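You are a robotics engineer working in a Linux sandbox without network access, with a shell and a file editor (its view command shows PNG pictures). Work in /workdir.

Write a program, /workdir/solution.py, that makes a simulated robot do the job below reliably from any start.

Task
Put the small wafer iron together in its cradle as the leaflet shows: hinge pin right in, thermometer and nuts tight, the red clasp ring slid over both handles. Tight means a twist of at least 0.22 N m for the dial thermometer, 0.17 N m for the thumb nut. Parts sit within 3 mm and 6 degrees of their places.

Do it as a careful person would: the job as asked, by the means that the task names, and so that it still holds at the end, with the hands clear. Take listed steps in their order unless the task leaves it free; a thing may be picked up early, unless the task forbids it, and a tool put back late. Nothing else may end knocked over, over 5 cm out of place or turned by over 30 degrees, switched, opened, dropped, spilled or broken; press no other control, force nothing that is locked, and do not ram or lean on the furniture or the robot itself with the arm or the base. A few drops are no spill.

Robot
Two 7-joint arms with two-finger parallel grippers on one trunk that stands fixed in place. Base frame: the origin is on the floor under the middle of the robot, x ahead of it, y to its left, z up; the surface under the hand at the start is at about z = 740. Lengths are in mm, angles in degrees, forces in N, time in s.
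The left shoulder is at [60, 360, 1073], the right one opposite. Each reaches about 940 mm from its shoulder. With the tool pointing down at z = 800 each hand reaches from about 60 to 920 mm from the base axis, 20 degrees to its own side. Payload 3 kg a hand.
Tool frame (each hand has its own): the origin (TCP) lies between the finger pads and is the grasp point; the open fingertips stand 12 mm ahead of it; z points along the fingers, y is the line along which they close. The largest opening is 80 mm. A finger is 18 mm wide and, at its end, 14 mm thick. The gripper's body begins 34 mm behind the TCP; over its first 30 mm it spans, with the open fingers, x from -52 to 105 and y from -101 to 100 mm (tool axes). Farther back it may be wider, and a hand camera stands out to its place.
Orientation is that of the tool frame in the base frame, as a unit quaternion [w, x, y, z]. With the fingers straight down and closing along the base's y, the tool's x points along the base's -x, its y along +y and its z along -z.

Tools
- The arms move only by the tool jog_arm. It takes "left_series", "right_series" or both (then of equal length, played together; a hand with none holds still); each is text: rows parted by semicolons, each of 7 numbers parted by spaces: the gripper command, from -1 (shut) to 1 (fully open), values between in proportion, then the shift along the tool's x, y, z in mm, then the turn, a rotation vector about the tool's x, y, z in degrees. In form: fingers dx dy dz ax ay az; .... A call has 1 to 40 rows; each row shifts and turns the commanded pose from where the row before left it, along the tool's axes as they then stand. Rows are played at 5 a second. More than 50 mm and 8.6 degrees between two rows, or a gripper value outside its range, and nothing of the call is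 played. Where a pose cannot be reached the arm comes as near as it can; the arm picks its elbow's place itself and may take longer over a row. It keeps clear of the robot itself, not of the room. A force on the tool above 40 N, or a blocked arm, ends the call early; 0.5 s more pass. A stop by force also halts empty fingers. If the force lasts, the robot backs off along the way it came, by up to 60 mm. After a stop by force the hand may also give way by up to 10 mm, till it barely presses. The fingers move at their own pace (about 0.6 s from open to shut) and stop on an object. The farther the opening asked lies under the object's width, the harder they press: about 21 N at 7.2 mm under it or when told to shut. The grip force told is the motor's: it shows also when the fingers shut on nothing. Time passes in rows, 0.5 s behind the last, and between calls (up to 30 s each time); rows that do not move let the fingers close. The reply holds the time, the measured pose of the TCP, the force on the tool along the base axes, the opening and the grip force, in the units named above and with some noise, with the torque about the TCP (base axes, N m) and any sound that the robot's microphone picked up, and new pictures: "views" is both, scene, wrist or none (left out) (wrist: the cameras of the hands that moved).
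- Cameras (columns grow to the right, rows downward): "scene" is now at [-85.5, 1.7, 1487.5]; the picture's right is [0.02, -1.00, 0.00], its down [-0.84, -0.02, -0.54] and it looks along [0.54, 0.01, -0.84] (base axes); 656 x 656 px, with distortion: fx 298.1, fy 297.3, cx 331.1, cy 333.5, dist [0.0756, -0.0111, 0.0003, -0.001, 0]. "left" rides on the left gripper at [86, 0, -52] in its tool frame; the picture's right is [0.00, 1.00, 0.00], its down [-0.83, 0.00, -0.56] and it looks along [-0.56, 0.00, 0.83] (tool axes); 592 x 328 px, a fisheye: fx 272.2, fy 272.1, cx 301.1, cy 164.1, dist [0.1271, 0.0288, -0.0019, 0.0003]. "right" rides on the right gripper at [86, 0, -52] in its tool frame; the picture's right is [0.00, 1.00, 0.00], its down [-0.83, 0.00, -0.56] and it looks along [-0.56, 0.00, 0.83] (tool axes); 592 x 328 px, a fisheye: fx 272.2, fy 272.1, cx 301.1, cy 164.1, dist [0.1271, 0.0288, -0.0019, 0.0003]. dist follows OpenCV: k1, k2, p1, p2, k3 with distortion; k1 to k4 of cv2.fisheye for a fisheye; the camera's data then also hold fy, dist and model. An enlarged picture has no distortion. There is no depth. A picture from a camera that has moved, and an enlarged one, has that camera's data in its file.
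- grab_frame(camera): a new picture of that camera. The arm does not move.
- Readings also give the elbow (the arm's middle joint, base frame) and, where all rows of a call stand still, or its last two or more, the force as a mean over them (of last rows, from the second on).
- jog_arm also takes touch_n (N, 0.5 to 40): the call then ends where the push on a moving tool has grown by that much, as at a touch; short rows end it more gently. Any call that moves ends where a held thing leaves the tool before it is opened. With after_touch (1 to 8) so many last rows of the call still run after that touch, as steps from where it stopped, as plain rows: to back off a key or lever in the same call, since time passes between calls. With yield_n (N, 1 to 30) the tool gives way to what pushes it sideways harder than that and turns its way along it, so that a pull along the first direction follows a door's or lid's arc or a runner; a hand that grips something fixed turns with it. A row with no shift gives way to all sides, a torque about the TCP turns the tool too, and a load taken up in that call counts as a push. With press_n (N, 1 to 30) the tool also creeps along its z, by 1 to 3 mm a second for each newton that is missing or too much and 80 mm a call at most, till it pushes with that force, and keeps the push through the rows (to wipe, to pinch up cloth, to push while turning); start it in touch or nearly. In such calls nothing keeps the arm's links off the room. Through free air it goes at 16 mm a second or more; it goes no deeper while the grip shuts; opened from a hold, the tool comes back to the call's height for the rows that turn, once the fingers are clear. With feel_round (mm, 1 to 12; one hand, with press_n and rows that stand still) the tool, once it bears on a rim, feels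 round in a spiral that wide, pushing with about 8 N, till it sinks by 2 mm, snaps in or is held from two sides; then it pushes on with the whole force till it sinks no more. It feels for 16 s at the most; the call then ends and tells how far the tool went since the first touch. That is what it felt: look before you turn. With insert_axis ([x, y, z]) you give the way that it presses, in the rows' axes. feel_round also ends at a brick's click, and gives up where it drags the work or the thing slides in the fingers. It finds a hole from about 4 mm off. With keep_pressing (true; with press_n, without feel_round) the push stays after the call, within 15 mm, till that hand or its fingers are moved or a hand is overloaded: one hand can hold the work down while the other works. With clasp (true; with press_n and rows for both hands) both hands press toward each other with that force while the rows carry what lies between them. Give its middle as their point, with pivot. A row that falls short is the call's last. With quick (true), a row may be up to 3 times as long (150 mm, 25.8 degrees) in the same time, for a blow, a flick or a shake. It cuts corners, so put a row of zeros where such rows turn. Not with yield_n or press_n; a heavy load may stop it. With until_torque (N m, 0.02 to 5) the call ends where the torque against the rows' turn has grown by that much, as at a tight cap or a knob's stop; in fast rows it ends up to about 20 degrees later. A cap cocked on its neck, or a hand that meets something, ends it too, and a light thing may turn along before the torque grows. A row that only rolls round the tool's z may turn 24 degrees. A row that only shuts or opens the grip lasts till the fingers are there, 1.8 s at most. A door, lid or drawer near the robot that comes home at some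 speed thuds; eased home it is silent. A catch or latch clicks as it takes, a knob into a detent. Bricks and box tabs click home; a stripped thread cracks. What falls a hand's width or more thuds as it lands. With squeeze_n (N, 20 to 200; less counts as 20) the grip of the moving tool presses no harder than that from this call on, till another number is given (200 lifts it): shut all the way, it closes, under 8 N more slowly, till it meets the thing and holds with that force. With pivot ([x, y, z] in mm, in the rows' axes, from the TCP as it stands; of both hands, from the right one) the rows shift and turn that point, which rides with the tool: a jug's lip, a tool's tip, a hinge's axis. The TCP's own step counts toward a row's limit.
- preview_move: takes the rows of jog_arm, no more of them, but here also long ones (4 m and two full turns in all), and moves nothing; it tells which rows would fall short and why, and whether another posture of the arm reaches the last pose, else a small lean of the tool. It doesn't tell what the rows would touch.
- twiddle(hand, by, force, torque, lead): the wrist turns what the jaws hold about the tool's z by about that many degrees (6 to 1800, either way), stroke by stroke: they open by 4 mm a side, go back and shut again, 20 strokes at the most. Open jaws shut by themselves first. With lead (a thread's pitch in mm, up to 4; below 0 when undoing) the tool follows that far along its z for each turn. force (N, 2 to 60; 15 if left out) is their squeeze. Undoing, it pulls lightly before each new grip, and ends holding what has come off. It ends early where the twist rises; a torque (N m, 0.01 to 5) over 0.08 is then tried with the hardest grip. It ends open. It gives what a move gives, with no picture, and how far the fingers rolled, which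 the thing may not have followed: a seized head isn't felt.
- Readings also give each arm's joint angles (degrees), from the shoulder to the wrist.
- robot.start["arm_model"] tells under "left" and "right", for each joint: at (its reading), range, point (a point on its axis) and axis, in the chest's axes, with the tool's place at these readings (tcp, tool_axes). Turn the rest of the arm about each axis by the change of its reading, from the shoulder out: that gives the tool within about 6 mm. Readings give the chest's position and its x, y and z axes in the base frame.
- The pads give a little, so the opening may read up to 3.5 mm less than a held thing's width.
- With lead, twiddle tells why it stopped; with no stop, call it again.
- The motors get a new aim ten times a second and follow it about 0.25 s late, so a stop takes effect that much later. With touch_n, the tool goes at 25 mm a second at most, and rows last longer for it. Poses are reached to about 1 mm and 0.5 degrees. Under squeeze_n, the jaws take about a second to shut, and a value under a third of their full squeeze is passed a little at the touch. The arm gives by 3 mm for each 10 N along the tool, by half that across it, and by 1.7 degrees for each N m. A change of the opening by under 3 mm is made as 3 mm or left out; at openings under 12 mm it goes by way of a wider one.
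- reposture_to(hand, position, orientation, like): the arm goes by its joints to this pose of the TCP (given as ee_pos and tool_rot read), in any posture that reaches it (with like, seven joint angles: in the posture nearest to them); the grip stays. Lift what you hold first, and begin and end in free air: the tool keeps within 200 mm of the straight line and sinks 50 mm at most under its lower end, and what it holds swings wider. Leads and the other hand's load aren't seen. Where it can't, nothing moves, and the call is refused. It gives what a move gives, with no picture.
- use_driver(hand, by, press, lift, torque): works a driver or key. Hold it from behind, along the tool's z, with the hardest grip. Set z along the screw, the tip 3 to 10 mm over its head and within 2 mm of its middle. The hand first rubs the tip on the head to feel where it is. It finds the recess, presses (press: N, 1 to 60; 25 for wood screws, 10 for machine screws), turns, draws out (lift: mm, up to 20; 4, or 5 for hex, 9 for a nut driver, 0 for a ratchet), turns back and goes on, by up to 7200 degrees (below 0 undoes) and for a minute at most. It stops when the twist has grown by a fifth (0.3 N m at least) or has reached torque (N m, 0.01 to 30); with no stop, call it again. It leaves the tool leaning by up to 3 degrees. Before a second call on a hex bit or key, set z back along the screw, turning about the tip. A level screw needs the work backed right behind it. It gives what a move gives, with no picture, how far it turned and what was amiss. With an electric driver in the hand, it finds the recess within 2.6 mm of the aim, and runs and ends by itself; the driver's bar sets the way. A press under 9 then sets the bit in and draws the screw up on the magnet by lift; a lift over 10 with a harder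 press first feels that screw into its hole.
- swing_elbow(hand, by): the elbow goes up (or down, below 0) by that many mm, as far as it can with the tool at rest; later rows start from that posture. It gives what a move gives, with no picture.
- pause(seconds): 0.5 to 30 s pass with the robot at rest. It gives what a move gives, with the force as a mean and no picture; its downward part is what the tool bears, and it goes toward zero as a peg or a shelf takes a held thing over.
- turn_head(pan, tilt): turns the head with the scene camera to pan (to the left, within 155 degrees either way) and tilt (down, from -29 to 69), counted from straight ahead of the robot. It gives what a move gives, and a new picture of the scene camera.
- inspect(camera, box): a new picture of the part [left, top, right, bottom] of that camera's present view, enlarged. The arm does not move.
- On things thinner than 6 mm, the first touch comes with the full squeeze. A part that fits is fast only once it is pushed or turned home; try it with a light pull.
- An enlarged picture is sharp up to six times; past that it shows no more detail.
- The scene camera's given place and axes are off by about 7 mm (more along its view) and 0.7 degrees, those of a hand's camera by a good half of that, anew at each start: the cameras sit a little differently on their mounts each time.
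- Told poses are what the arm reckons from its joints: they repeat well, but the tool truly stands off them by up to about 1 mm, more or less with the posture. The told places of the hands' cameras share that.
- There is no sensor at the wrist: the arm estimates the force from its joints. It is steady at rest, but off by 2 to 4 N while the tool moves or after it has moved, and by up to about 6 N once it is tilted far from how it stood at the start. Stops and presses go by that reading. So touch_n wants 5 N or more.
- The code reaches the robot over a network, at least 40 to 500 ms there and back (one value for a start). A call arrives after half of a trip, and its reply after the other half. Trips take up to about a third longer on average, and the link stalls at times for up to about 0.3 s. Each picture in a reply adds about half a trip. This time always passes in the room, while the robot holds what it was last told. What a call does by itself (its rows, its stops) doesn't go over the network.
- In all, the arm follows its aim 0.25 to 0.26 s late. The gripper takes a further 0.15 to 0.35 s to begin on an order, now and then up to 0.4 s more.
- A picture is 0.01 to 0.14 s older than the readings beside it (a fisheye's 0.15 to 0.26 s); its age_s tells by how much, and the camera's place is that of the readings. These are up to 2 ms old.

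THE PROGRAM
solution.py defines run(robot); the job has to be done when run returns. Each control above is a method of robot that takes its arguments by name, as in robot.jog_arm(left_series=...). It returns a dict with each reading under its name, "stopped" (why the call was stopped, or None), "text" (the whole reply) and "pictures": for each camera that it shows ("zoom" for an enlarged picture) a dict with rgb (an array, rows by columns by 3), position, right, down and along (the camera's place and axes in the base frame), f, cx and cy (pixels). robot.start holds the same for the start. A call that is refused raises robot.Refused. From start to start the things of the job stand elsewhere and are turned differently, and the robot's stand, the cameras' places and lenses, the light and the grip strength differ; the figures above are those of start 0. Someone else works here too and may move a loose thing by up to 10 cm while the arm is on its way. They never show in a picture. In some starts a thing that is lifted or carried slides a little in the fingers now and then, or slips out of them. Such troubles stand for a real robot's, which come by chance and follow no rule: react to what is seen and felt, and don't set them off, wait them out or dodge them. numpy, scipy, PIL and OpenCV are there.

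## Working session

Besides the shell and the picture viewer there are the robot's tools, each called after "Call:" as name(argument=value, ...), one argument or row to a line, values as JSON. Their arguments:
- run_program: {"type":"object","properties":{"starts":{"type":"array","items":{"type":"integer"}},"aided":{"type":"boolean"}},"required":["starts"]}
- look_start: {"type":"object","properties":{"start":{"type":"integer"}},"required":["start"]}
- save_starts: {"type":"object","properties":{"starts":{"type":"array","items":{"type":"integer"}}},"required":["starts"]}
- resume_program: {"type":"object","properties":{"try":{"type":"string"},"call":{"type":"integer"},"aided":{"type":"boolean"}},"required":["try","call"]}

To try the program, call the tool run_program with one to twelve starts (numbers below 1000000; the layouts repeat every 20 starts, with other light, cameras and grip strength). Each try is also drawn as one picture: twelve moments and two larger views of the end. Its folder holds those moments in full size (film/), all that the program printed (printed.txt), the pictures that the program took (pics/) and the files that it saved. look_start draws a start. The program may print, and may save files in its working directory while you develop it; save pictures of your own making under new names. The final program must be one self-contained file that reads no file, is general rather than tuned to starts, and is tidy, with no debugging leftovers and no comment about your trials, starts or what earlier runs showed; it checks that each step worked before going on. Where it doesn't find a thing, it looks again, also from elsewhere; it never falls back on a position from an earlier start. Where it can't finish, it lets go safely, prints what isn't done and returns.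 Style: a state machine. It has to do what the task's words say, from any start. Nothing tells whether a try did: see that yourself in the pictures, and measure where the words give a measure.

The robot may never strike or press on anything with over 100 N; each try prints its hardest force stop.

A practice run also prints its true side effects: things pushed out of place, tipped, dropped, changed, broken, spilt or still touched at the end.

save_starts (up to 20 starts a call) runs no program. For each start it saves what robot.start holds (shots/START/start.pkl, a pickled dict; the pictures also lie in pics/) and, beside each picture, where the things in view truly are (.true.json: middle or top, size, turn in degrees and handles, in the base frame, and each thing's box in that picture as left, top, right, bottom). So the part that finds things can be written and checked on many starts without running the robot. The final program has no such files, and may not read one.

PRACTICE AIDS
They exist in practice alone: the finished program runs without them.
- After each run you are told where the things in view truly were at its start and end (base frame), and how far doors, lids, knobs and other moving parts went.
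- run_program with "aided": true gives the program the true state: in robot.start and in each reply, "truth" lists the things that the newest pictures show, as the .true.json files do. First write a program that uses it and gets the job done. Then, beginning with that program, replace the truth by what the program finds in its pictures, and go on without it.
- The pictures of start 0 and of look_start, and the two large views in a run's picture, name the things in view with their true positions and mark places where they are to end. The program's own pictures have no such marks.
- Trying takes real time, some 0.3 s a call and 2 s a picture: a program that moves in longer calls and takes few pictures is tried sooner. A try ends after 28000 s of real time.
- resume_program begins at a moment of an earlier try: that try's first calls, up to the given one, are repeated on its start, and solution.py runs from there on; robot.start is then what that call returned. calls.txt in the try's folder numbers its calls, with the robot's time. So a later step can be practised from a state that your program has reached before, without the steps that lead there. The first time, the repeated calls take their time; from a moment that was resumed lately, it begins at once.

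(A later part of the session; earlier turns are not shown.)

```bash
cd /workdir; cat src/60_plans.py src/70_bench.py
```

```text
# ---------------------------------------------------------------- holds, steps and room for the hand

FINGERTIP = 12.6
APPROACH = pose((0, 0, -45))
Plan = collections.namedtuple('Plan', 'price arm hold take opening put')


def hand_boxes(width, opening):
    """Boxes (lowest and highest corner) that the gripper fills while it closes from opening to width."""
    half = [((-9.5, width / 2, -8), (9.5, opening / 2 + 14.5, FINGERTIP - 1)),
            ((-11, width / 2, -40), (11, opening / 2 + 24, -8))]
    mirrored = [((x0, -y1, z0), (x1, -y0, z1)) for (x0, y0, z0), (x1, y1, z1) in half]
    return np.array(half + mirrored + [((-35, -104, -110), (35, 104, -32)), ((-55, -60, -110), (108, 60, -42)),
                                       ((-65, -65, -300), (65, 65, -100))], float)


def near(cloud, point, distance=370):
    return cloud[norm(cloud - point, axis=1) < distance]


def clearance(tool, boxes, cloud):
    """How far the boxes, riding on the tool, are from the table top and the points of the cloud, up to 25 mm."""
    gap = min(25, tool[2, 3] + (boxes * tool[2, :3]).min(1).sum(1).min() - TABLE)
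    points = tool[:3, :3].T @ (cloud - tool[:3, 3]).T
    for axis, (low, high) in enumerate(zip(boxes.min((0, 1)) - gap, boxes.max((0, 1)) + gap)):
        points = points[:, (points[axis] > low) & (points[axis] < high)]
    outside = np.maximum(np.maximum(boxes[:, 0, :, None] - points, points - boxes[:, 1, :, None]), 0)
    return min(gap, np.sqrt((outside ** 2).sum(1).min(initial=np.inf)))


class Hold:
    """A way to take a part by two sides that lie width apart, with the tool's pose in the part's frame."""

    def __init__(self, price, width, tool):
        self.price, self.width, self.tool = price, width, tool


def holds(width, pad, depths, leans, turns=((0, 180, 0),), shifts=((0, 0, 0),)):
    """Holds in which the pads meet the part at pad, and the fingertips go on past it by a depth."""
    ways = [Hold(abs(lean) / 15 + (depths[0] - depth) / 1.5 + norm(shift) / 10, width,
                 pose(np.add(pad, shift), turn) @ pose(turn=(0, lean, 0)) @ pose((0, 0, depth - FINGERTIP)))
            for depth, lean, turn, shift in itertools.product(depths, leans, turns, shifts)]
    return sorted(ways, key=lambda hold: hold.price)


SLANT = 180 / np.sqrt(2)
LEANS = (0, -15, 15, -30, 30, 45)
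ALL_LEANS = LEANS + (-45, 60, -60, 75, 90)
HOLDS = {
    LOWER: holds(16, (252, 0, 7), [3], (-15, -30), [(180, 0, 0)]),
    PLATE: holds(22, (0, 0, 23), [9], [0], [(SLANT, SLANT, 0), (-SLANT, SLANT, 0)]),
    PIN: holds(15.5, (0, 0, 5.5), [5.5, 3.5, 1.5], (0, -15, 15, 30, 45), [(SLANT, 0, -SLANT)]),
    COVER: holds(32, (0, 0, 15.5), [5.5, 3], LEANS),
    DIAL: holds(43, (0, 0, 18), [7, 4], LEANS),
    SPACER: holds(16.8, (0, 0, 5), [3.3, 1.5, 0, -1.5, -3], ALL_LEANS)
    + holds(10, (0, 0, 5), [3, 0], [0], [(90, 0, 0)])
    + holds(16.8, (0, 0, 5), [3.3, 0], [0], shifts=[(5, 0, 0), (-5, 0, 0)]),
    GRIP: holds(30, (0, 0, 7), [5, 3, 1], LEANS, shifts=[(x, 0, 0) for x in (0, -18, 18, -36, 36)]),
    NUT: holds(22.5, (0, 0, 6), [3.5, 1.5, 0, -1.5], ALL_LEANS) + holds(12, (0, 0, 6), [4, 0], [0], [(90, 0, 0)]),
    RING: holds(23.6, (0, 0, 0), [5, 2.5, 0.5], ALL_LEANS, [(0, -90, 0)],
                [(x, 0, z) for x in (0, 4) for z in (0, -4, 4)])
    + holds(13.3, (0, 0, 0), [4, 0], ALL_LEANS, [(90, 0, 0)])
    + holds(26.6, (0, 0, 0), [4, 1], ALL_LEANS, [np.full(3, -120 / np.sqrt(3))]),
}


class Step:
    """One step of the leaflet. The part comes along entry, from run_up mm away, to its seat, which is given in
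    the frame of its base. With a torque it is screwed on over the last mm, the thread, of 1 mm pitch."""

    def __init__(self, part, base, seat, run_up, entry=(0, 0, -1), push=7.0, thread=0.0, torque=None):
        self.part, self.base, self.seat = part, base, seat
        self.run_up, self.entry, self.push = run_up, np.array(entry, float), push
        self.thread, self.torque = thread, torque
        self.slides = entry[2] == 0     # nothing but friction keeps it in its seat
        self.tight = not torque
        self.turns = 0.0                # how far it has been screwed
        self.done = False
        self.shaken = False             # it is done, but may have slid since


def leaflet_steps():
    return [Step(PLATE, LOWER, pose((0, 0, 10.7)), 28, push=10),
            Step(PIN, LOWER, frame(HINGE - (0, 41, 0), UP, (0, 1, 0)), 60, entry=(0, 1, 0), push=14),
            Step(COVER, PLATE, pose((0, 0, 12.5)), 42),
            Step(DIAL, PLATE, pose((0, 0, 34.9)), 20, thread=4.0, torque=0.22),
            *[Step(SPACER, PLATE, pose((x, 0, 12.3)), 47) for x in STUDS],
            Step(GRIP, PLATE, pose((np.mean(STUDS), 0, 22.3)), 37),
            *[Step(NUT, PLATE, pose((x, 0, 36.3)), 23, thread=6.6, torque=0.17) for x in STUDS],
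            Step(RING, PLATE, frame((241.4, 0, 2.2), UP, (1, 0, 0)), 40, entry=(-1, 0, 0), push=15)]


class Site:
    """A pose at which a part is to be taken or let go of, among the points of a cloud that the hand keeps clear
    of. The hand comes and goes along its own axis, and with the part also from the shift come_from."""

    def __init__(self, part, T, cloud, come_from=(0, 0, 0)):
        self.part, self.pose, self.come_from = part, T, come_from
        self.cloud = near(cloud, part.middle(T))
        self.stance = functools.cache(self.stance)

    def stance(self, arm, hold, spare):
        """The price and tool pose of the best way to have that hold with spare mm of opening, or None."""
        boxes = hand_boxes(hold.width, hold.width + spare)
        options = [(arm.unease(tool), tool) for tool in self.pose @ np.array(self.part.twins) @ hold.tool
                   if tool[2, 2] < -0.45 and all(map(arm.reaches, (tool, raised(tool, 50), tool @ APPROACH)))]
        best = None
        for price, tool in sorted(options, key=lambda option: option[0]):
            if best and best[0] <= price:
                break
            gap = clearance(tool, boxes, self.cloud)
            if gap > 1.8:
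                price += max(0, 2.8 - gap) * 2 + max(0, 8 - clearance(raised(tool, 5), boxes, self.cloud)) / 2
                ways = [tool @ APPROACH, tool @ pose(APPROACH[:3, 3] / 2), shifted(tool, self.come_from)]
                if (best is None or price < best[0]) and all(clearance(way, boxes, self.cloud) > 1.8 for way in ways):
                    best = price, tool
        return best

    def price(self, arms):
        """The price of the best way to take the part here; infinite if there is none."""
        best = np.inf
        for hold, arm in itertools.product(HOLDS[self.part], arms):
            if hold.price < best - 0.5 and (found := self.stance(arm, hold, 7)):
                best = min(best, hold.price + found[0])
        return best


def plan_move(arm, start, goal):
    """The best plan to take the part at one site and let go of it at another; None if there is none."""
    best = None
    for hold in HOLDS[start.part]:
        if (best is None or hold.price < best.price) and start.stance(arm, hold, 7):
            put = goal.stance(arm, hold, 6)
            for spare, extra in ((14, 0), (7, 1.5)) if put else ():
                take = start.stance(arm, hold, spare)
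                if take and (best is None or hold.price + extra + take[0] + put[0] < best.price):
                    best = Plan(hold.price + extra + take[0] + put[0], arm, hold, take[1], hold.width + spare, put[1])
    return best


def way_out(load, cloud):
    """The level shift that brings the points of a load out from under whatever overhangs them."""
    tree = KDTree(cloud[cloud[:, 2] > load[:, 2].min() + 2])

    def gap(start, end):
        return min(tree.query(load + shift, distance_upper_bound=9)[0].min() for shift in np.linspace(start, end, 25))

    least = min(5, gap(0 * UP, 0 * UP) - 0.7)
    shifts = [distance * heading(a) for distance in (10, 20, 35, 50, 75) for a in range(0, 360, 30)]
    return next((shift for shift in [0 * UP] + shifts
                 if gap(shift, shift + 75 * UP) > least and gap(0 * UP, shift) > least), 0 * UP)


def find_route(arm, goal, boxes, cloud):
    """Corners of a way to goal: up, across with room to spare, and down."""
    levels = (0, 785, 800, 830, 860, 890, 930, 1000, 1060)
    stretches = [arm.stretch(arm.aim), arm.stretch(goal)]
    least, most = min(190, *stretches) - 3, max(702, *stretches) + 3
    for margin, pull, level, turn_early in itertools.product((12, 4), (0, -70, 70, -140, 140), levels, (False, True)):
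        first, last = (raised(T, max(0, level - T[2, 3])) for T in (arm.aim, goal))
        corners = [first]
        if pull:
            corners.append(shifted(first, (pull, 0, 0)))
        if turn_early:
            corners.append(placed(last, corners[-1][:3, 3]))
        if pull:
            corners.append(shifted(last, (pull, 0, 0)))
        corners.append(last)
        poses = [first] + [T for a, b in zip(corners, corners[1:]) for T in arm.way(a, b, 20, 5)]
        if (all(least < arm.stretch(T) < most for T in poses)
                and all(clearance(T, boxes, cloud) > margin for T in poses)):
            return corners + [goal]
    raise Blocked(arm, goal, 'there is no free way')


# ---------------------------------------------------------------- what is known of the table

Thing = collections.namedtuple('Thing', 'part pose trust')
FLAT = [6, 6, 0, 0, 0, 10]
COLUMNS = np.concatenate([circle(95, z, 40) + (60, y, 0) for y in (-360, 360) for z in range(740, 1100, 15)])


class Bench:
    """Where the iron, the leaflet and the loose things are, and which steps are done."""

    def __init__(self, iron, leaflet):
        self.steps = leaflet_steps()
        self.centred = {LOWER: iron, PLATE: iron @ self.steps[0].seat}
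        self.bases = dict(self.centred)     # the two halves, which move about within their play
        self.leaflet = leaflet
        self.things = []
        self.square = False     # the handles have been lined up, and not been shaken since

    def seat(self, step):
        return self.bases[step.base] @ step.seat

    def entry(self, step):
        return self.bases[step.base][:3, :3] @ step.entry

    def next_step(self):
        return next((step for step in self.steps if step.shaken or not step.done), None)

    def assembled(self, before=None):
        """The parts of the iron with their poses: as it stands, or as it will before a step."""
        steps = self.steps[:self.steps.index(before)] if before else [step for step in self.steps if step.done]
        return [(LOWER, self.bases[LOWER])] + [(step.part, self.bases.get(step.part, self.seat(step)))
                                               for step in steps]

    def group(self, base):
        """The edges of a half of the iron and of what is fixed on it, in that half's frame."""
        return base.edges + sum((step.part.edges.at(step.seat) for step in self.steps
                                 if step.done and step.base is base is PLATE), base.solid)

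    def solids(self, but=None):
        return sum(part.solid.at(T) for part, T in self.assembled() + [(LEAFLET, self.leaflet)] if part is not but)

    def wanted(self, part):
        return 1 if part is BOARD else sum(step.part is part and not step.done for step in self.steps)

    def loose(self, part):
        return [thing for thing in self.things if thing.part is part]

    def missing(self):
        return [step.part for step in self.steps if len(self.loose(step.part)) < self.wanted(step.part)]

    def forget(self, thing):
        self.things = [other for other in self.things if other is not thing]

    def cloud(self, without=None, before=None):
        """Points on all that a hand has to keep clear of: now, or before a step."""
        gone = {step.part for step in self.steps[:self.steps.index(before)]} - {before.part} if before else ()
        others = [thing[:2] for thing in self.things if thing is not without and thing.part not in gone]
        return np.concatenate([COLUMNS] + [apply(T, part.cloud) for part, T in
                                           self.assembled(before) + [(LEAFLET, self.leaflet)] + others])

    def site(self, thing):
        return Site(thing.part, thing.pose, self.cloud(thing))

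    def hemmed_in(self, arms):
        """The later steps, each with its part, whose part will be much harder to take when its turn comes."""
        for step in self.steps[self.steps.index(self.next_step()) + 1:]:
            grown = np.concatenate([apply(shifted(T, (margin, 0, 0)), part.cloud) for margin in (-10, 10)
                                    for part, T in self.assembled(step) + [(LEAFLET, self.leaflet)]])
            for thing in self.loose(step.part):
                later = Site(thing.part, thing.pose, grown).price(arms)
                if later > 3 and later > self.site(thing).price(arms) + 2.5:
                    yield step, thing

    def level_at(self, point):
        on_board = any((abs(apply(inv(board.pose), point)[:2]) < BOARD.high[:2]).all() for board in self.loose(BOARD))
        return TABLE + BOARD_HEIGHT * on_board

    def free_spots(self, thing):
        """Places on the table in front of the iron with room for the thing, the nearest to it first."""
        tree = KDTree(self.cloud(without=thing)[:, :2])
        spots = [np.r_[self.bases[LOWER][:2, 3] + shift, TABLE]
                 for shift in itertools.product((-120, -160, -200), range(-500, 340, 30))]
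        return sorted((spot for spot in spots if tree.query(spot[:2])[0] > thing.part.radius + 32),
                      key=lambda spot: abs(spot[1]) + norm(spot - thing.pose[:3, 3]) / 2)

    def take_stock(self, view, hand=()):
        """Notes the loose things that the view shows, large ones first. hand are hulls that block it."""
        margin = 2.5 * view.scale_at(view.on_level(view.centre, TABLE)) + 1
        standing = [hull for part, T in self.assembled() + [(LEAFLET, self.leaflet)] for hull in part.hulls(T)]
        unknown = view.covered(standing + list(hand), margin)
        if hand:
            self.things = [thing._replace(trust=max(0.21, thing.trust * (1 - 0.7 * view.shows(*thing[:2], unknown))))
                           for thing in self.things]
        for part in (BOARD, PLATE, COVER, GRIP, PIN, DIAL, RING, NUT, SPACER):
            level_at = self.level_at if part is not BOARD else lambda _: TABLE
            for score, T in spot(part, view, unknown, level_at) if self.wanted(part) else ():
                if score > 0.4 and -720 < (T - self.bases[LOWER])[1, 3] < 480:
                    T, match = refine(part, [view], T, FLAT, 3 + part.radius / 15)
                    self.note(Thing(part, T, score * match * view.shows(part, T)))
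            if part is not BOARD:
                unknown |= view.covered([hull for thing in self.loose(part) if thing.trust > 0.25
                                         for hull in part.hulls(thing.pose)], margin)

    def note(self, thing):
        """Keeps the most trusted sightings, as many of a kind as are still wanted."""
        part, kept = thing.part, []
        for other in sorted(self.loose(part) + [thing], key=lambda other: -other.trust):
            if other.trust > 0.2 and all(norm(part.middle(other.pose) - part.middle(better.pose)) > 1.5 * part.radius
                                         for better in kept):
                kept.append(other)
        self.things = [other for other in self.things if other.part is not part] + kept[:self.wanted(part)]
```

```bash
cd /workdir; sed -n 1,300p src/80_job.py
```

```text
# ---------------------------------------------------------------- the state machine

PATIENCE = 9    # setbacks in one step before the job is given up


def fingers(tool, width):
    """The two fingers as shapes."""
    return [box(-10, 10, y0, y1, -45, FINGERTIP + 0.5, 20).at(tool)
            for y0, y1 in ((width / 2 - 0.5, width / 2 + 22), (-width / 2 - 22, -width / 2 + 0.5))]


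PALM = box(-35, 27, -104, 104, -110, -36.5, 100)


def steadied(part, T):
    """The same pose without the noise of a fit: a part that nearly rests flat does so exactly, and a
    round one has its x axis as high as it can be."""
    middle = part.middle(T)
    for rest in part.rests:
        down = min((twin[:3, :3] @ rest[2, :3] for twin in part.twins), key=lambda up: -up @ T[2, :3])
        if part is not PIN and angle_between(down, T[2, :3]) < 4:
            T = pose(turn=np.degrees(np.cross(T[:3, :3] @ down, UP))) @ T
    if part.round:
        T = frame(T[:3, 3], UP if abs(T[2, 2]) < 0.999 else (1, 0, 0), T[:3, 2])
    return shifted(T, middle - part.middle(T))


class Job:
    """Each state is a method that does its share and gives the next state; None ends the job.
    A state that fails raises an exception, as a rule Trouble, which leads to the state recover."""

    def __init__(self, robot):
        self.robot = robot
        self.arms = [Arm(robot, 'left'), Arm(robot, 'right')]
        self.head = self.bench = None
        self.arm = None         # the arm that is out over the table
        self.step = None        # the step whose part is being handled
        self.thing = None       # that part as it lay
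        self.spot = None        # where it is to be set down, if it cannot go straight to its seat
        self.plan = None
        self.held = None        # its pose in the tool's frame while it is in the hand
        self.failed = None      # the state that failed last
        self.blocked = False    # whether that was for the arm alone
        self.setbacks = collections.Counter()

    # ------------------------------------------------------------ moving

    def boxes(self):
        """What the working hand fills, with its load."""
        boxes = hand_boxes(self.arm.width, max(self.arm.width, self.arm.opening))
        if self.held is None:
            return boxes
        load = apply(self.held, self.step.part.cloud)
        return np.concatenate([boxes, [(load.min(0), load.max(0))]])

    def travel(self, goal):
        pace = dict(step=25, turn=6) if self.held is not None else {}
        self.arm.move(*find_route(self.arm, goal, self.boxes(), self.bench.cloud()), **pace)

    def use(self, arm):
        """Makes room for arm by sending the other one home. One that is wound up goes there too."""
        if self.arm is not None and (self.arm is not arm or self.arm.wound_up()):
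            self.travel(self.arm.home)
            if self.arm.wound_up():
                self.arm.unwind()
        self.arm = arm

    def nearest_arm(self, point):
        return min(self.arms, key=lambda arm: norm(point - arm.shoulder))

    def short_of_seat(self, distance):
        """The tool pose with which the held part is that far from its seat."""
        return shifted(self.bench.seat(self.step) @ inv(self.held), -distance * self.bench.entry(self.step))

    def way_to_go(self, T):
        """How far the step's part at T is short of its seat, and how far off the line that leads there."""
        part, entry = self.step.part, self.bench.entry(self.step)
        miss = part.middle(self.bench.seat(self.step)) - part.middle(T)
        return miss @ entry, norm(np.cross(miss, entry))

    def is_entering(self, T):
        """Tells whether the step's part at T is on its pin or in its hole, and so is to be pushed on."""
        short, aside = self.way_to_go(T)
        return short < self.step.run_up - 8 and aside < (6 if short < self.step.thread + 3 else 2)

    def is_home(self, T):
        step = self.step
        short, aside = self.way_to_go(T)
        allowed = 1.2 if step.shaken else 2.0 if step.slides else 2.8
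        turned = norm(rotation_of(inv(self.bench.seat(step)) @ T))
        return step.tight and short < allowed and aside < 3.2 and turned < 5

    def release(self):
        self.arm.set_opening(max(self.arm.width, self.plan.hold.width + 6))
        self.held = None
        self.arm.move(self.arm.aim @ APPROACH, step=10)

    # ------------------------------------------------------------ planning

    def best_plan(self, arms, start, goal):
        plans = filter(None, (plan_move(arm, start, goal) for arm in arms))
        return min(plans, key=lambda plan: plan.price + 2 * (plan.arm is not self.arm), default=None)

    def plan_to_seat(self, T):
        """A plan for the part at T. One that is screwed on needs an arm that can stand right over its seat."""
        bench, step = self.bench, self.step
        seat, cloud = bench.seat(step), bench.cloud(self.thing, before=step)
        arms = [arm for arm in self.arms if not step.torque or arm.stretch(seat @ HOLDS[step.part][0].tool) < 698]
        return self.best_plan(arms, Site(step.part, T, cloud),
                              Site(step.part, seat, cloud, -step.run_up * bench.entry(step)))

    def detours(self):
        """Ways to bring the thing to a free place on the table first, each with its price all the way to the seat,
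        the pose there and the plan. A small part may be set down aslant, to drop flat."""
        part, start, cloud = self.step.part, self.bench.site(self.thing), self.bench.cloud(self.thing)
        places, options = self.bench.free_spots(self.thing)[:12:3], []
        for tried, (place, rest, yaw) in enumerate(itertools.product(places, part.rests, (0, 180, 90, -90))):
            turn, sides = pose(turn=(0, 0, yaw)), np.ptp(apply(rest, part.cloud), axis=0)
            safe = 0.42 * np.degrees(np.arctan2(sides, sides[2]))
            for slant in [(0, 0, 0), (0, safe[0], 0), (safe[1], 0, 0)][:3 if part.radius < 20 else 1]:
                spot = part.lying(turn @ pose(turn=slant) @ rest, place)
                plan = self.best_plan(self.arms, start, Site(part, spot, cloud))
                if plan:
                    onward = self.plan_to_seat(part.lying(turn @ rest, place))
                    options.append((plan.price + norm(slant) / 12 + (onward.price if onward else 30), spot, plan))
                    break
            if any(price < 9 + tried / 2 for price, _, _ in options):
                break
        return options

    def plan_errand(self):
        """Decides how the thing is taken, and whether it goes straight to its seat."""
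        direct = self.plan_to_seat(self.thing.pose) if self.step is self.bench.next_step() else None
        options = [(direct.price - 2, None, direct)] if direct else []
        if direct is None or direct.price > 7:
            options += self.detours()
        if not options:
            raise Trouble(f'no hand can take the {self.step.part.name}')
        _, self.spot, self.plan = min(options, key=lambda option: option[0])

    # ------------------------------------------------------------ looking

    def hand(self, tool=None):
        """The working hand and its load, which hide what lies behind them."""
        tool = self.arm.tcp if tool is None else tool
        load = [] if self.held is None else [self.step.part.solid.at(tool @ self.held)]
        return sum(fingers(tool, self.arm.width) + [PALM.at(tool)] + load).unseen()

    def look_from(self, point, distance, turn, span, target=None, unlike=None):
        """A view of point from about that distance and that turn off the straight way, if there is room for
        one. It is to show the target points past the iron, and to differ from the view unlike."""
        arm, solids, options = self.arm, self.bench.solids(), []
        ahead = bearing(point - arm.shoulder) / 2
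        postures = ((30, 0), (42, 0), (15, 0), (42, -15), (30, -15), (42, -30), (30, 20))
        for aside, farther, posture in itertools.product((0, -25, 25, -50, 50, -80, 80), (0, 50), postures):
            tool = viewpoint(point, distance + farther, ahead + turn + aside, *posture)
            eye = apply(tool, MOUNT[:3, 3])
            if arm.reaches(tool) and (unlike is None or angle_between(eye - point, unlike.eye - point) > 24):
                hidden = 0 if target is None else solids.hides(target, eye).mean()
                price = abs(aside) / 200 + farther / 1000 + postures.index(posture) / 200
                options.append((price + hidden + arm.mishaps_near(tool), tool))
        cloud = near(self.bench.cloud(), point, 450)
        for _, tool in sorted(options, key=lambda option: option[0]):
            if clearance(tool, hand_boxes(0, 80), cloud) > 20:
                self.travel(tool)
                return arm.look(point, span)
        return None

    def look_round(self, point, turn=0, target=None):
        """Takes stock of what lies round point."""
        view = self.look_from(point, 260, turn, 400, target)
        if view:
            self.bench.take_stock(view, [finger.points for finger in fingers(view.tool, self.arm.width)])

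    def sight(self, base, view, point, screens):
        """Finds just where a half of the iron is near point: both have play. Tells whether it was found."""
        bench = self.bench
        group, screens = bench.group(base), screens + bench.solids(but=base)
        T, match = track(Part(base.name, [(group, 'black')]), view, bench.centred[base], bench.bases[base], screens)
        if match > 0.4:
            mark = Part(base.name, [(group.around(apply(inv(T), point), self.step.part.radius + 32), 'black')])
            fine, fit = refine(mark, [view], T, [0.7, 0.7, 0.1, 0, 0, 0], 1.2, screens)
            bench.bases[base] = frame((fine if fit > 0.4 else T)[:3, 3], T[:3, 0], UP)
        return match > 0.4

    def gauge(self):
        """Finds how the part sits in the fingers now."""
        arm, part = self.arm, self.step.part
        view = arm.look(part.middle(arm.tcp @ self.held), min(400, 40 + 2.4 * part.radius))
        fits = []
        for sag, tip, reach in itertools.product(range(-6, 13, 3), (0, -8, 8), (1.9, 4)):
            held = inv(arm.tcp) @ raised(arm.tcp @ pose(turn=(0, tip, 0)) @ self.held, -sag)
            twist, match = adjust(part, [view], lambda x, _: inv(arm.mount) @ nudged(held, x),
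                                  [0.7, 0.5, 1.5, 0.5, 4, 1], reach, sum(fingers(inv(held), arm.width)).unseen())
            fits.append((match - 0.02 * np.hypot(sag / 3, tip / 8), nudged(held, twist)))
        match, held = max(fits, key=lambda fit: fit[0])
        if match < 0.35 or arm.width < self.plan.hold.width - 5:
            raise Trouble(f'the {part.name} has slipped in the fingers')
        self.held = held

    def lookout(self):
        """A pose before the seat from which the camera sees the most of it past the held part."""
        bench, step = self.bench, self.step
        hover, base = self.short_of_seat(step.run_up), bench.bases[step.base]
        mark = bench.group(step.base).at(base).around(step.part.middle(bench.seat(step)), step.part.radius + 20)
        past = apply(self.held, step.part.cloud)[:, 0].max()
        cloud, solids, options = bench.cloud(), bench.solids(but=step.base), [(0, hover)]
        for rise, back in itertools.product((0, 12, 35), (0, 0.5 * past, past, past + 20, past + 50, past + 80)):
            tool = raised(hover, rise) @ pose((-back, 0, 0))
            way = np.linspace(tool, above(hover, tool), 5)
            if self.arm.reaches(tool) and all(clearance(T, self.boxes(), cloud) > 5 for T in way):
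                shown = (mark + solids + self.hand(tool)).visible(apply(tool, MOUNT[:3, 3]))
                _, down, depth = apply(inv(tool @ MOUNT), mark.points[shown]).T
                options.append((np.sum(abs(down) < 0.6 * depth) * (1 - (rise + back) / 400), tool))
        return max(options, key=lambda option: option[0])[1]

    def views_of_seat(self):
        """Views of the step's seat: from where the hand is, if that is near, and then from other sides."""
        part, seat = self.step.part, self.bench.seat(self.step)
        point, span = part.middle(seat), min(400, 60 + 2.4 * part.radius)
        if norm(self.arm.tcp[:3, 3] - point) < 130:
            yield self.arm.look(point, span)
        yield from filter(None, (self.look_from(point, 150 + part.radius, turn, span, apply(seat, part.cloud[::12]))
                                 for turn in (-60, 60, 0)))

    def locate(self, view):
        """The step's part on its way into the seat, and how well that fits the view."""
        bench, step = self.bench, self.step
        part, seat = step.part, bench.seat(step)
        if not self.sight(step.base, view, part.middle(seat), self.hand() + part.solid.at(seat)):
            return seat, 0.0
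        seat, entry, screens = bench.seat(step), bench.entry(step), self.hand() + bench.solids(but=part)
        spread = [2, 2, 1.5, 1, 1, 1.5] if part is PLATE else np.r_[0.7 + 1.3 * abs(entry), 1.5, 1.5, 1.5]
        fits = [refine(part, [view], shifted(seat, -short * entry), spread, reach, screens)
                for short in np.arange(0, min(step.run_up - 8, 25), 3) for reach in (1.9, 3)]
        return max([(seat, 0.0)] + [fit for fit in fits if self.way_to_go(fit[0])[0] > -2.2],
                   key=lambda fit: fit[1] - 0.005 * self.way_to_go(fit[0])[0])

    # ------------------------------------------------------------ states: getting to know the table

    def find_iron(self):
        self.arm = None
        for arm in self.arms:
            arm.opening = 80.0
            arm.move(arm.home)
        self.head = Head(self.robot)
        for aside in (0, 300, -300):
            view = self.head.look((620, aside, 780), 1300)
            nothing = view.covered([], 0)
            for score, guess in spot(LOWER, view, nothing, lambda _: TABLE + CRADLE_HEIGHT)[:3]:
                guess = placed(guess, (*guess[:2, 3], TABLE + CRADLE_HEIGHT))
                closer = self.head.look(LOWER.middle(guess), 560)
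                iron, match = max((refine(LOWER, [closer], shifted(guess, (x, 0, 0)), [20, 20, 0, 0, 0, 10], 25)
                                   for x in (0, 30, -30)), key=lambda fit: fit[1])
                if score > 0.4 and match > 0.5:
                    behind = [pose((iron[0, 3] + 150, iron[1, 3] - 60, TABLE), (0, 0, a)) for a in range(-24, 25, 4)]
                    guess = likeness(LEAFLET, view, nothing, behind, 200)[1]
                    self.bench = Bench(iron, refine(LEAFLET, [view], guess, [30, 30, 0, 0, 0, 6], 25)[0])
                    return self.calibrate
        raise Trouble('the iron is not in sight')

    def calibrate(self):
        """Each hand views the lower half from several sides to learn how its camera sits; then the head does."""
        bench = self.bench
        seen = iron = bench.bases[LOWER]
        for arm in self.arms:
            self.use(arm)
            end = -75 if arm.sign * seen[1, 0] < 0 else 235
            sights = [(70, 300, 0, 460), (0, 220, 65, 260), (0, 220, -65, 260), (end, 160, 40, 130),
                      (end, 160, -40, 130)]
            views = [self.look_from(apply(iron, (x, 0, 10)), distance, turn + wrap(130 * self.setbacks[None]) / 6, span)
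                     for x, distance, turn, span in sights]
            arm.mount, arm.focus, iron, match = fit_camera([view for view in views if view], iron)
            if match < 0.55:
                raise Trouble(f'the {arm.side} camera does not agree with the iron')
        self.use(None)
        self.head.align(seen, iron)
        self.bench = Bench(frame(iron[:3, 3], iron[:3, 0], UP), shifted(bench.leaflet, (iron - seen)[:3, 3]))
        return self.survey

    def survey(self):
        """Finds the loose things anew: with the head, and with the hands where the head misses some."""
        bench = self.bench
        self.use(None)
        bench.things = []
        centre = bench.bases[LOWER][:3, 3]
        for aside in (-90, -420, 240):
            bench.take_stock(self.head.look(centre + (-70, aside, -20), 620))
        turn = (0, 60, -60)[self.setbacks[self.step] % 3]
        for ahead, aside in [(70, -170), (70, 130), *itertools.product((-200, 0, 130), (-420, -200, 0, 220))]:
            if not bench.missing():
                break
            point = centre + (ahead, aside, -20)
            self.use(self.nearest_arm(point))
            self.look_round(point, turn, point[None])
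        return self.choose

    # ------------------------------------------------------------ states: one part
```

```bash
cd /workdir; sed -n 301,600p src/80_job.py; cat dev/log.py
```

```text
    def choose(self):
        """Picks what to do next."""
        bench = self.bench
        self.step = bench.next_step()
        if self.step is None:
            return self.finish
        if self.step.shaken:
            return self.review
        if self.step.part is RING and not bench.square:
            return self.line_up
        if not bench.loose(self.step.part):
            raise Trouble(f'the {self.step.part.name} is not in sight')
        self.thing = max(bench.loose(self.step.part), key=lambda thing: thing.trust)
        self.step, self.thing = next((errand for errand in bench.hemmed_in(self.arms) if self.setbacks[errand[0]] < 3),
                                     (self.step, self.thing))
        plan = self.plan_to_seat(self.thing.pose)
        self.use(plan.arm if plan else self.nearest_arm(self.thing.pose[:3, 3]))
        return self.measure

    def measure(self):
        """Finds the part among its neighbours, and then from two sides just how it lies."""
        part, bench = self.step.part, self.bench
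        was = part.middle(self.thing.pose)
        self.look_round(was, 0, apply(self.thing.pose, part.cloud[::12]))
        self.thing = max(bench.loose(part), key=lambda thing: thing.trust - norm(part.middle(thing.pose) - was) / 400)
        point, target = part.middle(self.thing.pose), apply(self.thing.pose, part.cloud[::12])
        distance, span = 150 + part.radius, 50 + 2.4 * part.radius
        first = self.look_from(point, distance, -35, span, target)
        views = [view for view in (first, self.look_from(point, distance, 35, span, target, first)) if view]
        T, match = examine(part, views, self.thing.pose, bench.solids())
        bench.forget(self.thing)
        if match < 0.35:
            raise Trouble(f'the {part.name} is not where it was')
        T = steadied(part, T)
        level = min((TABLE, TABLE + BOARD_HEIGHT), key=lambda level: abs(level - part.foot(T)))
        self.thing = Thing(part, raised(T, max(0, level - part.foot(T))), 1.0)
        bench.note(self.thing)
        self.plan_errand()
        if self.plan.arm is self.arm:
            return self.grasp
        self.use(self.plan.arm)
        return self.measure

    def grasp(self):
        """Takes a last look from close by, takes the part and lifts it clear."""
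        arm, part, plan, bench, T = self.arm, self.step.part, self.plan, self.bench, self.thing.pose
        arm.opening = plan.opening
        self.travel(plan.take @ APPROACH)
        view, screens = arm.look(part.middle(T), 40 + 2.4 * part.radius), self.hand() + bench.solids()
        if len((screens + part.edges.at(T)).visible(view.eye)) > 0.3 * len(part.edges.at(T).visible(view.eye)):
            T, match = refine(part, [view], T, [2, 2, 0.2, 0, 0, 0 if part.round else 1], 4, screens)
            if match < 0.4:
                raise Trouble(f'the {part.name} has been moved')
        take = T @ inv(self.thing.pose) @ plan.take
        arm.move(take @ APPROACH, take @ pose((0, 0, -32)))
        if arm.feel(take, 8, 2.5) > 2:
            raise Trouble(f'something is in the way of the {part.name}')
        arm.set_opening(0)
        if abs(arm.width - plan.hold.width + 0.5) > 3:
            raise Trouble(f'the fingers missed the {part.name}')
        bench.forget(self.thing)
        goal = bench.seat(self.step) if self.spot is None else self.spot
        centred = shifted(inv(take) @ T, apply(inv(arm.tcp), take[:3, 3]) * (1, 0, 1))
        self.held = min((centred @ twin for twin in part.twins),
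                        key=lambda held: norm(rotation_of(inv(goal) @ plan.put @ held)))
        if self.is_entering(T):
            self.plan = plan._replace(take=part.lying(T, bench.free_spots(self.thing)[0]) @ inv(T) @ take)
            return self.push
        shift = way_out(apply(T, part.cloud), bench.cloud())
        self.plan = plan._replace(take=shifted(take, shift))
        arm.move(raised(take, 2), raised(self.plan.take, 2), raised(self.plan.take, 25), step=6)
        return self.carry if self.spot is None else self.set_down

    def set_down(self):
        """Lays the part on the table: at the spot chosen for it, or else where the plan has it come from."""
        arm, part = self.arm, self.step.part
        tool = self.plan.take if self.spot is None else self.spot @ inv(self.held)
        self.travel(raised(tool, 25))
        arm.feel(raised(tool, -3), 6)
        self.bench.note(Thing(part, arm.tcp @ self.held, 1.0))
        self.release()
        self.setbacks[self.step] += 1
        return self.choose if self.setbacks[self.step] < PATIENCE else self.finish

    def carry(self):
        """Brings the part before its seat and looks just where both are."""
        arm, step, bench = self.arm, self.step, self.bench
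        self.travel(self.lookout())
        self.gauge()
        point = step.part.middle(bench.seat(step))
        if not self.sight(step.base, arm.look(point, min(300, 90 + 2 * step.part.radius)), point, self.hand()):
            raise Trouble(f'the seat of the {step.part.name} is not in sight')
        hover = self.short_of_seat(step.run_up)
        arm.move(above(hover, arm.aim), hover, self.short_of_seat(step.run_up - 3), step=12)
        arm.settle(self.short_of_seat(step.run_up - 3), bench.entry(step))
        return self.push

    def push(self):
        """Feels the part home, or down to its thread. Where it catches on a rim, it is pushed more firmly, and
        then the hand feels round for the way in."""
        arm, step = self.arm, self.step
        entry = self.bench.entry(step)
        for force, spiral in ((step.push, 0), (20, 0), (step.push, 2.5))[:3 - (step.part is PIN)]:
            if spiral:
                arm.play([arm.aim] * 5, press_n=12, feel_round=spiral, insert_axis=(entry @ arm.aim[:3, :3]).tolist())
            arm.feel(shifted(arm.aim, (self.way_to_go(arm.aim @ self.held)[0] + 10) * entry), force)
            short, aside = self.way_to_go(arm.tcp @ self.held)
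            if short < step.thread + 3.5 and aside < 7:
                break
        else:
            raise Trouble(f'the {step.part.name} stuck {short:.0f} mm short')
        if step.torque or step.slides:
            for other in self.bench.steps:
                other.shaken = other.done and other.slides
        if step.torque:
            return self.tighten
        self.release()
        return self.check

    def tighten(self):
        """Screws the part down with the hand on its axis, until the wrist feels more than the twist asked for.
        Where the fingers slip before that, it is tried with less to spare."""
        arm, step, hold = self.arm, self.step, HOLDS[self.step.part][0]
        T = arm.tcp @ self.held
        short = self.way_to_go(T)[0]
        turns = max(short, step.thread - step.turns - 0.5, 0)
        height = turns - short + hold.tool[2, 3] - step.part.centre[2]
        centred = hand_pose(step.part.middle(T) + height * UP, yaw_of(arm.aim))
        self.held, self.bench.square = None, False
        if norm((centred - arm.tcp)[:3, 3]) > 1.2 or angle_between(arm.tcp[:3, 2], -UP) > 1.5:
            arm.set_opening(hold.width + 8)
            arm.move(centred, step=4, turn=3)
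        turns += 2
        for spare in (1.3, 1.15, 1.03):
            stopped = None
            while turns > 0.1 and not stopped:
                rolled, stopped = arm.screw(turns, spare * step.torque)
                turns -= max(rolled, 0.2)
                step.turns += rolled
            if stopped:
                step.tight = 'twist' in stopped
                break
            turns = 0.2
        self.release()
        return self.check

    def review(self):
        """Goes to look at a part that may have slid out of its seat."""
        self.use(self.nearest_arm(self.bench.seat(self.step)[:3, 3]))
        self.step.done = False
        return self.check

    def check(self):
        """Looks whether the part sits right. One that is on its way in, but not home, is taken again."""
        step, part, bench = self.step, self.step.part, self.bench
        fits = []
        for view in self.views_of_seat():
            T, match = self.locate(view)
            fits += [T] * (match > 0.5)
            if match > 0.7 or len(fits) > 1 or match > 0.5 and self.is_home(T):
                break
        felt_home = step.torque and step.tight and step.turns > step.thread - 2
        step.done, step.shaken = self.is_home(fits[-1]) if fits else bool(felt_home), False
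        if step.done:
            if part is PLATE:
                bench.bases[PLATE] = frame((*fits[-1][:2, 3], bench.seat(step)[2, 3]), fits[-1][:3, 0], UP)
            return self.choose
        if not fits:
            step.turns = 0.0
            raise Trouble(f'the {part.name} is not in its place')
        self.setbacks[step] += 0.5
        self.thing, self.spot, step.tight = Thing(part, steadied(part, fits[-1]), 1.0), None, not step.torque
        plan = self.plan_to_seat(self.thing.pose)
        if plan is None or self.setbacks[step] > PATIENCE:
            raise Trouble(f'the {part.name} does not go home')
        self.use(plan.arm)
        self.plan = plan._replace(put=plan.take)
        return self.grasp

    def line_up(self):
        """Pinches the ends of the handles, so that one lies over the other and the ring can pass."""
        bench = self.bench
        cloud = bench.cloud()
        cloud = cloud[norm(cloud - apply(bench.bases[LOWER], (256, 0, 12)), axis=1) > 26]
        site = Site(LOWER, bench.bases[LOWER], cloud)
        options = [(site.stance(arm, hold, 30), arm, hold) for arm in self.arms for hold in HOLDS[LOWER]]
        options = [(found[0] + hold.price, arm, hold) for found, arm, hold in options if found]
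        if not options:
            raise Trouble('no hand can reach the ends of the handles')
        price, arm, hold = min(options, key=lambda option: option[0])
        self.use(arm)
        self.plan, arm.opening = Plan(price, arm, hold, None, 46, None), 46
        self.travel(bench.bases[LOWER] @ hold.tool @ APPROACH)
        tips = self.sight_tips()
        pinch = bench.bases[LOWER] @ hold.tool
        arm.move(pinch @ APPROACH)
        if arm.feel(pinch, 8, 2.5) > 2:
            raise Trouble('something is in the way at the ends of the handles')
        arm.set_opening(0)
        lined_up = abs(arm.width - hold.width) < 2.5
        self.release()
        if not lined_up or self.sight_tips() > max(2.5, tips / 2):
            raise Trouble('the handles do not line up')
        bench.square = True
        return self.choose

    def sight_tips(self):
        """How far the end of one handle is off to the side of the other."""
        bases = self.bench.bases
        point = apply(bases[LOWER], (245, 0, 12))
        view = self.arm.look(point, 120)
        for base in (PLATE, LOWER):
            self.sight(base, view, point, self.hand())
        return abs(apply(inv(bases[LOWER]) @ bases[PLATE], (250, 0, 0))[1])

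    # ------------------------------------------------------------ states: setbacks and the end

    def after(self, state, trouble):
        """The state that follows one that failed."""
        print(f'{state.__name__}: {trouble}')
        self.failed, self.blocked = state, isinstance(trouble, Blocked)
        self.setbacks[self.step] += 1
        if state == self.grasp:
            self.arm.mishaps.append(self.plan.take)
        if state == self.push or state == self.carry and self.blocked:
            self.arm.mishaps.append(self.plan.put)
        if state == self.finish:
            return None
        return self.recover if self.setbacks[self.step] < PATIENCE else self.finish

    def recover(self):
        """Gets the hand clear. With the part still in it, it tries again; else it looks where the part is."""
        arm, step = self.arm, self.step
        for each in self.arms:
            each.rest()
        if self.failed in (self.find_iron, self.calibrate):
            self.use(None)
            return self.find_iron
        if self.held is not None and arm.width > self.plan.hold.width - 5:
            short, aside = self.way_to_go(arm.tcp @ self.held)
            if short < step.run_up and aside < 12:
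                arm.move(shifted(arm.aim, (short - step.run_up) * self.bench.entry(step)), step=4)
            self.use(arm)
            return self.carry if self.spot is None and self.setbacks[step] % 3 < 2 else self.set_down
        if self.blocked and self.failed in (self.choose, self.measure, self.review, self.check):
            self.use(arm)
            return self.review if self.failed in (self.review, self.check) else self.choose
        if self.failed in (self.choose, self.survey, self.search, self.recover) or arm is None:
            self.held = None
            return self.survey
        if self.failed == self.line_up:
            self.release()
            return self.choose
        at_seat = self.failed in (self.push, self.tighten)
        if self.held is not None:
            self.thing = Thing(step.part, arm.tcp @ self.held, 0)
        if self.failed not in (self.measure, self.check):
            self.release()
        return self.check if at_seat else self.search

    def search(self):
        """Looks for the part round the place where it was last."""
        bench, part = self.bench, self.step.part
        last = bench.seat(self.step) if self.failed == self.check else self.thing.pose
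        point = np.r_[part.middle(last)[:2], TABLE]
        for turn in (0, 70, -70):
            self.look_round(point, turn)
            if part not in bench.missing():
                return self.choose
        raise Trouble(f'the {part.name} is lost')

    def finish(self):
        """Lays down what is still in the hand, takes the hands clear and tells what is not done."""
        if self.held is not None:
            with contextlib.suppress(Trouble, self.robot.Refused):
                self.spot = None
                self.set_down()
        steps = self.bench.steps if self.bench else leaflet_steps()
        undone = [step.part.name for step in steps if not step.done]
        print('Not done: ' + ', '.join(undone) if undone else 'The wafer iron is put together.')
        self.use(None)
        return None


def run(robot):
    job = Job(robot)
    state = job.find_iron
    while state:
        try:
            state = state()
        except Exception as trouble:    # whatever it is, the hands have to end up safe
            state = job.after(state, trouble)
import pickle, time, traceback, os
np.set_printoptions(precision=2,suppress=True,linewidth=200)
LOGF=open('log.txt','a'); NV=[0]; JOB=[None]; KEEP={}; MS=[]; LASTV=[None]
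def log(*a):
    print(*a,file=LOGF); LOGF.flush()
def pp(T): return f'{T[:3,3].round(1)} r{rotation_of(T).round(1)}'
_View=View.__init__
def _vi(self,picture,camera,wood,tool=None,focus=1.0):
    _View(self,picture,camera,wood,tool,focus); NV[0]+=1; self.n=NV[0]; LASTV[0]=self
    with open('views.pkl','ab') as f: pickle.dump(dict(n=self.n,png=cv2.imencode('.jpg',self.rgb[...,::-1],[1,97,cv2.IMWRITE_JPEG_SAMPLING_FACTOR,cv2.IMWRITE_JPEG_SAMPLING_FACTOR_444])[1],f=picture['f'],cx=picture['cx'],cy=picture['cy'],camera=camera,wood=wood,tool=tool,focus=focus),f)
View.__init__=_vi
_adjust=adjust; QUIET=[0]
def adjust(part,views,to_camera,spread,reach,screens=0):
    x,m=_adjust(part,views,to_camera,spread,reach,screens); MS.append(m)
    if not QUIET[0]:
        log('    fit',part.name,[v.n for v in views],np.round(x[:13],2),round(m,2))
        with open('fits.pkl','ab') as f:
            for v in views: pickle.dump((v.n,part.name,m,v.outline(screens+part.edges,to_camera(x,v))[1].astype(np.float32),v.camera@to_camera(x,v)),f)
    return x,m
_tr=track
def track(part,view,guess,last,screens):
    QUIET[0]=1; t=time.process_time(); T,m=_tr(part,view,guess,last,screens); QUIET[0]=0; views=[view]
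    log('    track',part.name,[v.n for v in views],(T-guess)[:3,3],rotation_of(T@inv(guess)),round(m,2),f'{time.process_time()-t:.1f}s')
    with open('fits.pkl','ab') as f:
        for v in views: pickle.dump((v.n,'T'+part.name,m,v.outline(screens.unseen()+part.edges.at(T),inv(v.camera))[1].astype(np.float32),T),f)
    return T,m
_ts=Bench.take_stock
def _take(self,view,hand=()):
    QUIET[0]=1; t=time.process_time(); _ts(self,view,hand); QUIET[0]=0
    log('    stock',view.n,f'{time.process_time()-t:.1f}s',' '.join(f'{t.part.name}({t.part.middle(t.pose)[0]:.0f},{t.part.middle(t.pose)[1]:.0f} {t.trust:.2f})' for t in self.things))
Bench.take_stock=_take
_pm=Job.best_plan
def _bp(self,*a,**k):
    t=time.process_time(); p=_pm(self,*a,**k)
    f=lambda T:f'{T[:3,3].round(0)} yaw {yaw_of(T):.0f} sw {swing_of(T)[:2].round(0)}'
    log('    plan',self.step.part.name,f'{time.process_time()-t:.1f}s',p and f'{p.arm.side} {p.price:.1f} open {p.opening} take {f(p.take)} put {f(p.put)}')
    return p
Job.best_plan=_bp
_rf=refine; BATCH=[None]
def refine(part,views,guess,spread,reach=5.0,screens=None):
    if BATCH[0] is None or QUIET[0]: return _rf(part,views,guess,spread,reach,screens)
    if part not in PARTS.values(): return _rf(part,views,guess,spread,reach,screens)
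    QUIET[0]=1; T,m=_rf(part,views,guess,spread,reach,screens); QUIET[0]=0
    BATCH[0].append((m,T,part,views,screens)); return T,m
def batched(f):
    def g(self,*a):
        BATCH[0]=[]
        try: return f(self,*a)
        finally:
            B,BATCH[0]=BATCH[0],None
            if B:
                m,T,part,views,screens=max(B,key=lambda b:b[0])
                extra=np.round(self.way_to_go(T),1) if f.__name__=='locate' else ''
                log('    best',part.name,[v.n for v in views],part.middle(T).round(1),'z',T[:3,2].round(2),round(m,2),'of',np.round(sorted(b[0] for b in B)[::-1][1:4],2),extra)
                with open('fits.pkl','ab') as o:
                    for v in views: pickle.dump((v.n,part.name,m,v.outline(screens.unseen()+part.edges.at(T),inv(v.camera))[1].astype(np.float32),T),o)
    g.__name__=f.__name__; return g
_g=Job.gauge
def gauge(self):
    h=self.held; QUIET[0]=1
    try: _g(self)
    finally: QUIET[0]=0
    P=self.step.part; log('    gauge',P.name,[NV[0]],(P.middle(self.held)-P.middle(h)).round(1),rotation_of(self.held@inv(h)).round(1),round(max(MS[-30:]),2))
    v=LASTV[0]
    with open('fits.pkl','ab') as o: pickle.dump((v.n,P.name,max(MS[-30:]),v.outline(sum(fingers(v.tool,self.arm.width)).unseen()+P.edges.at(v.tool@self.held),inv(v.camera))[1].astype(np.float32),v.tool@self.held),o)
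Job.gauge=gauge
Job.measure=batched(Job.measure); Job.locate=batched(Job.locate)
class Spy:
    def __init__(s,r): s.r=r; s.start=r.start; s.Refused=r.Refused; s.n=0
    def __getattr__(s,name):
        def call(**k):
            s.n+=1; r=getattr(s.r,name)(**k)
            s.last=r
            if name in('twiddle','reposture_to'):
                log(f'  #{s.n} t={r["clock"]:.0f}',name,k,'|',extra(r))
            return r
        return call
VERBOSE=True
def extra(r): return ' | '.join(l for l in r['text'].split('\n') if not l.startswith(('clock','left_','right_','chest','head','left joints','right joints')))[:600]
_play=Arm.play
def _pl(self,poses,**o):
    st=_play(self,poses,**o); r=self.robot.last; g=poses[-1]
    if o or st or VERBOSE:
        log(f'  #{self.robot.n} t={r["clock"]:.0f} {self.side[0]} n{len(poses)}',*([o] if o else []),self.tcp[:3,3],'err',self.tcp[:3,3]-g[:3,3],rotation_of(self.tcp@inv(g)).round(1),'F',np.array(r[self.side+'_wrist_force']),'J',np.round(self.joints).astype(int),'w',self.width,r[self.side+'_finger_force'],extra(r))
    return st
Arm.play=_pl
MAXTROUBLE=5
def drive(job,state,until=None):
    while state:
        log(f'== {state.__name__} {job.step.part.name if job.step else ""} (call {job.robot.n})')
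        if until and until(job,state): return state
        t=time.process_time()
        try: state=state()
        except Exception as e:
            log('!! trouble',e if isinstance(e,(Trouble,job.robot.Refused)) else traceback.format_exc()); isinstance(e,Trouble) or print('EXC',repr(e)); print(f'[{job.robot.n}]',end=' '); state=job.after(state,e)
        snap(job,state)
        if max(job.setbacks.values(),default=0)>MAXTROUBLE: print('dev stop',job.robot.n); return None
PARTS={p.name:p for p in (LOWER,PLATE,PIN,COVER,DIAL,SPACER,GRIP,NUT,RING,BOARD,LEAFLET)}
import io, base64, zlib
def snap(job,state):
    os.makedirs('snap',exist_ok=True)
    if state is None: return
    class P(pickle.Pickler):
        def persistent_id(s,o):
            if isinstance(o,Part): return ('part',o.name)
            if isinstance(o,Spy): return ('robot',)
            if getattr(o,'__self__',None) is job: return ('state',o.__name__)
            if isinstance(o,np.ndarray) and o.dtype==np.uint8 and o.ndim==3: return ('img',o.shape)
            if isinstance(o,type) and o.__name__ in globals() and globals()[o.__name__] is o: return ('cls',o.__name__)
        def reducer_override(s,o):
            if isinstance(o,tuple) and hasattr(o,'_fields'): return (type(o),tuple(o))
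            return NotImplemented
    b=io.BytesIO()
    try: P(b).dump((job.__dict__,state.__name__,NV[0],job.robot.n))
    except Exception as e: log('snap failed',repr(e)); return
    os.path.exists(f'snap/{job.robot.n}.pkl') or open(f'snap/{job.robot.n}.pkl','wb').write(b.getvalue())
def unsnap(text,robot):
    class U(pickle.Unpickler):
        def persistent_load(s,k):
            return PARTS[k[1]] if k[0]=='part' else getattr(job,k[1]) if k[0]=='state' else robot if k[0]=='robot' else np.zeros(k[1],np.uint8) if k[0]=='img' else globals()[k[1]]
    job=Job.__new__(Job)
    d,name,NV[0],robot.n=U(io.BytesIO(zlib.decompress(base64.b64decode(text)))).load()
    job.__dict__.update(d)
    return job,getattr(job,name)
RESUME=None; HOOK=None; POST=True
def post(job):
    b=job.bench; job.step=b.steps[-1]; p=RING.middle(b.seat(job.step)); job.use(job.arms[1]); log('== post')
    for lean in (-35,-25,-15):
        tool=viewpoint(p,140,bearing(b.bases[PLATE][:3,1]),42,lean)
        if job.arm.reaches(tool) and clearance(tool,hand_boxes(0,80),b.cloud())>10:
            job.travel(tool); v=job.arm.look(p,60); job.locate(v); break
    job.use(None)
def run(robot):
    if RESUME: job,state=unsnap(RESUME,Spy(robot))
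    else: job=Job(Spy(robot)); state=job.find_iron
    try:
        if HOOK: state=HOOK(job,state)
        drive(job,state)
        if POST and job.bench and all(st.done for st in job.bench.steps): post(job)
    except Exception: log(traceback.format_exc()); print(traceback.format_exc()[-600:])
```

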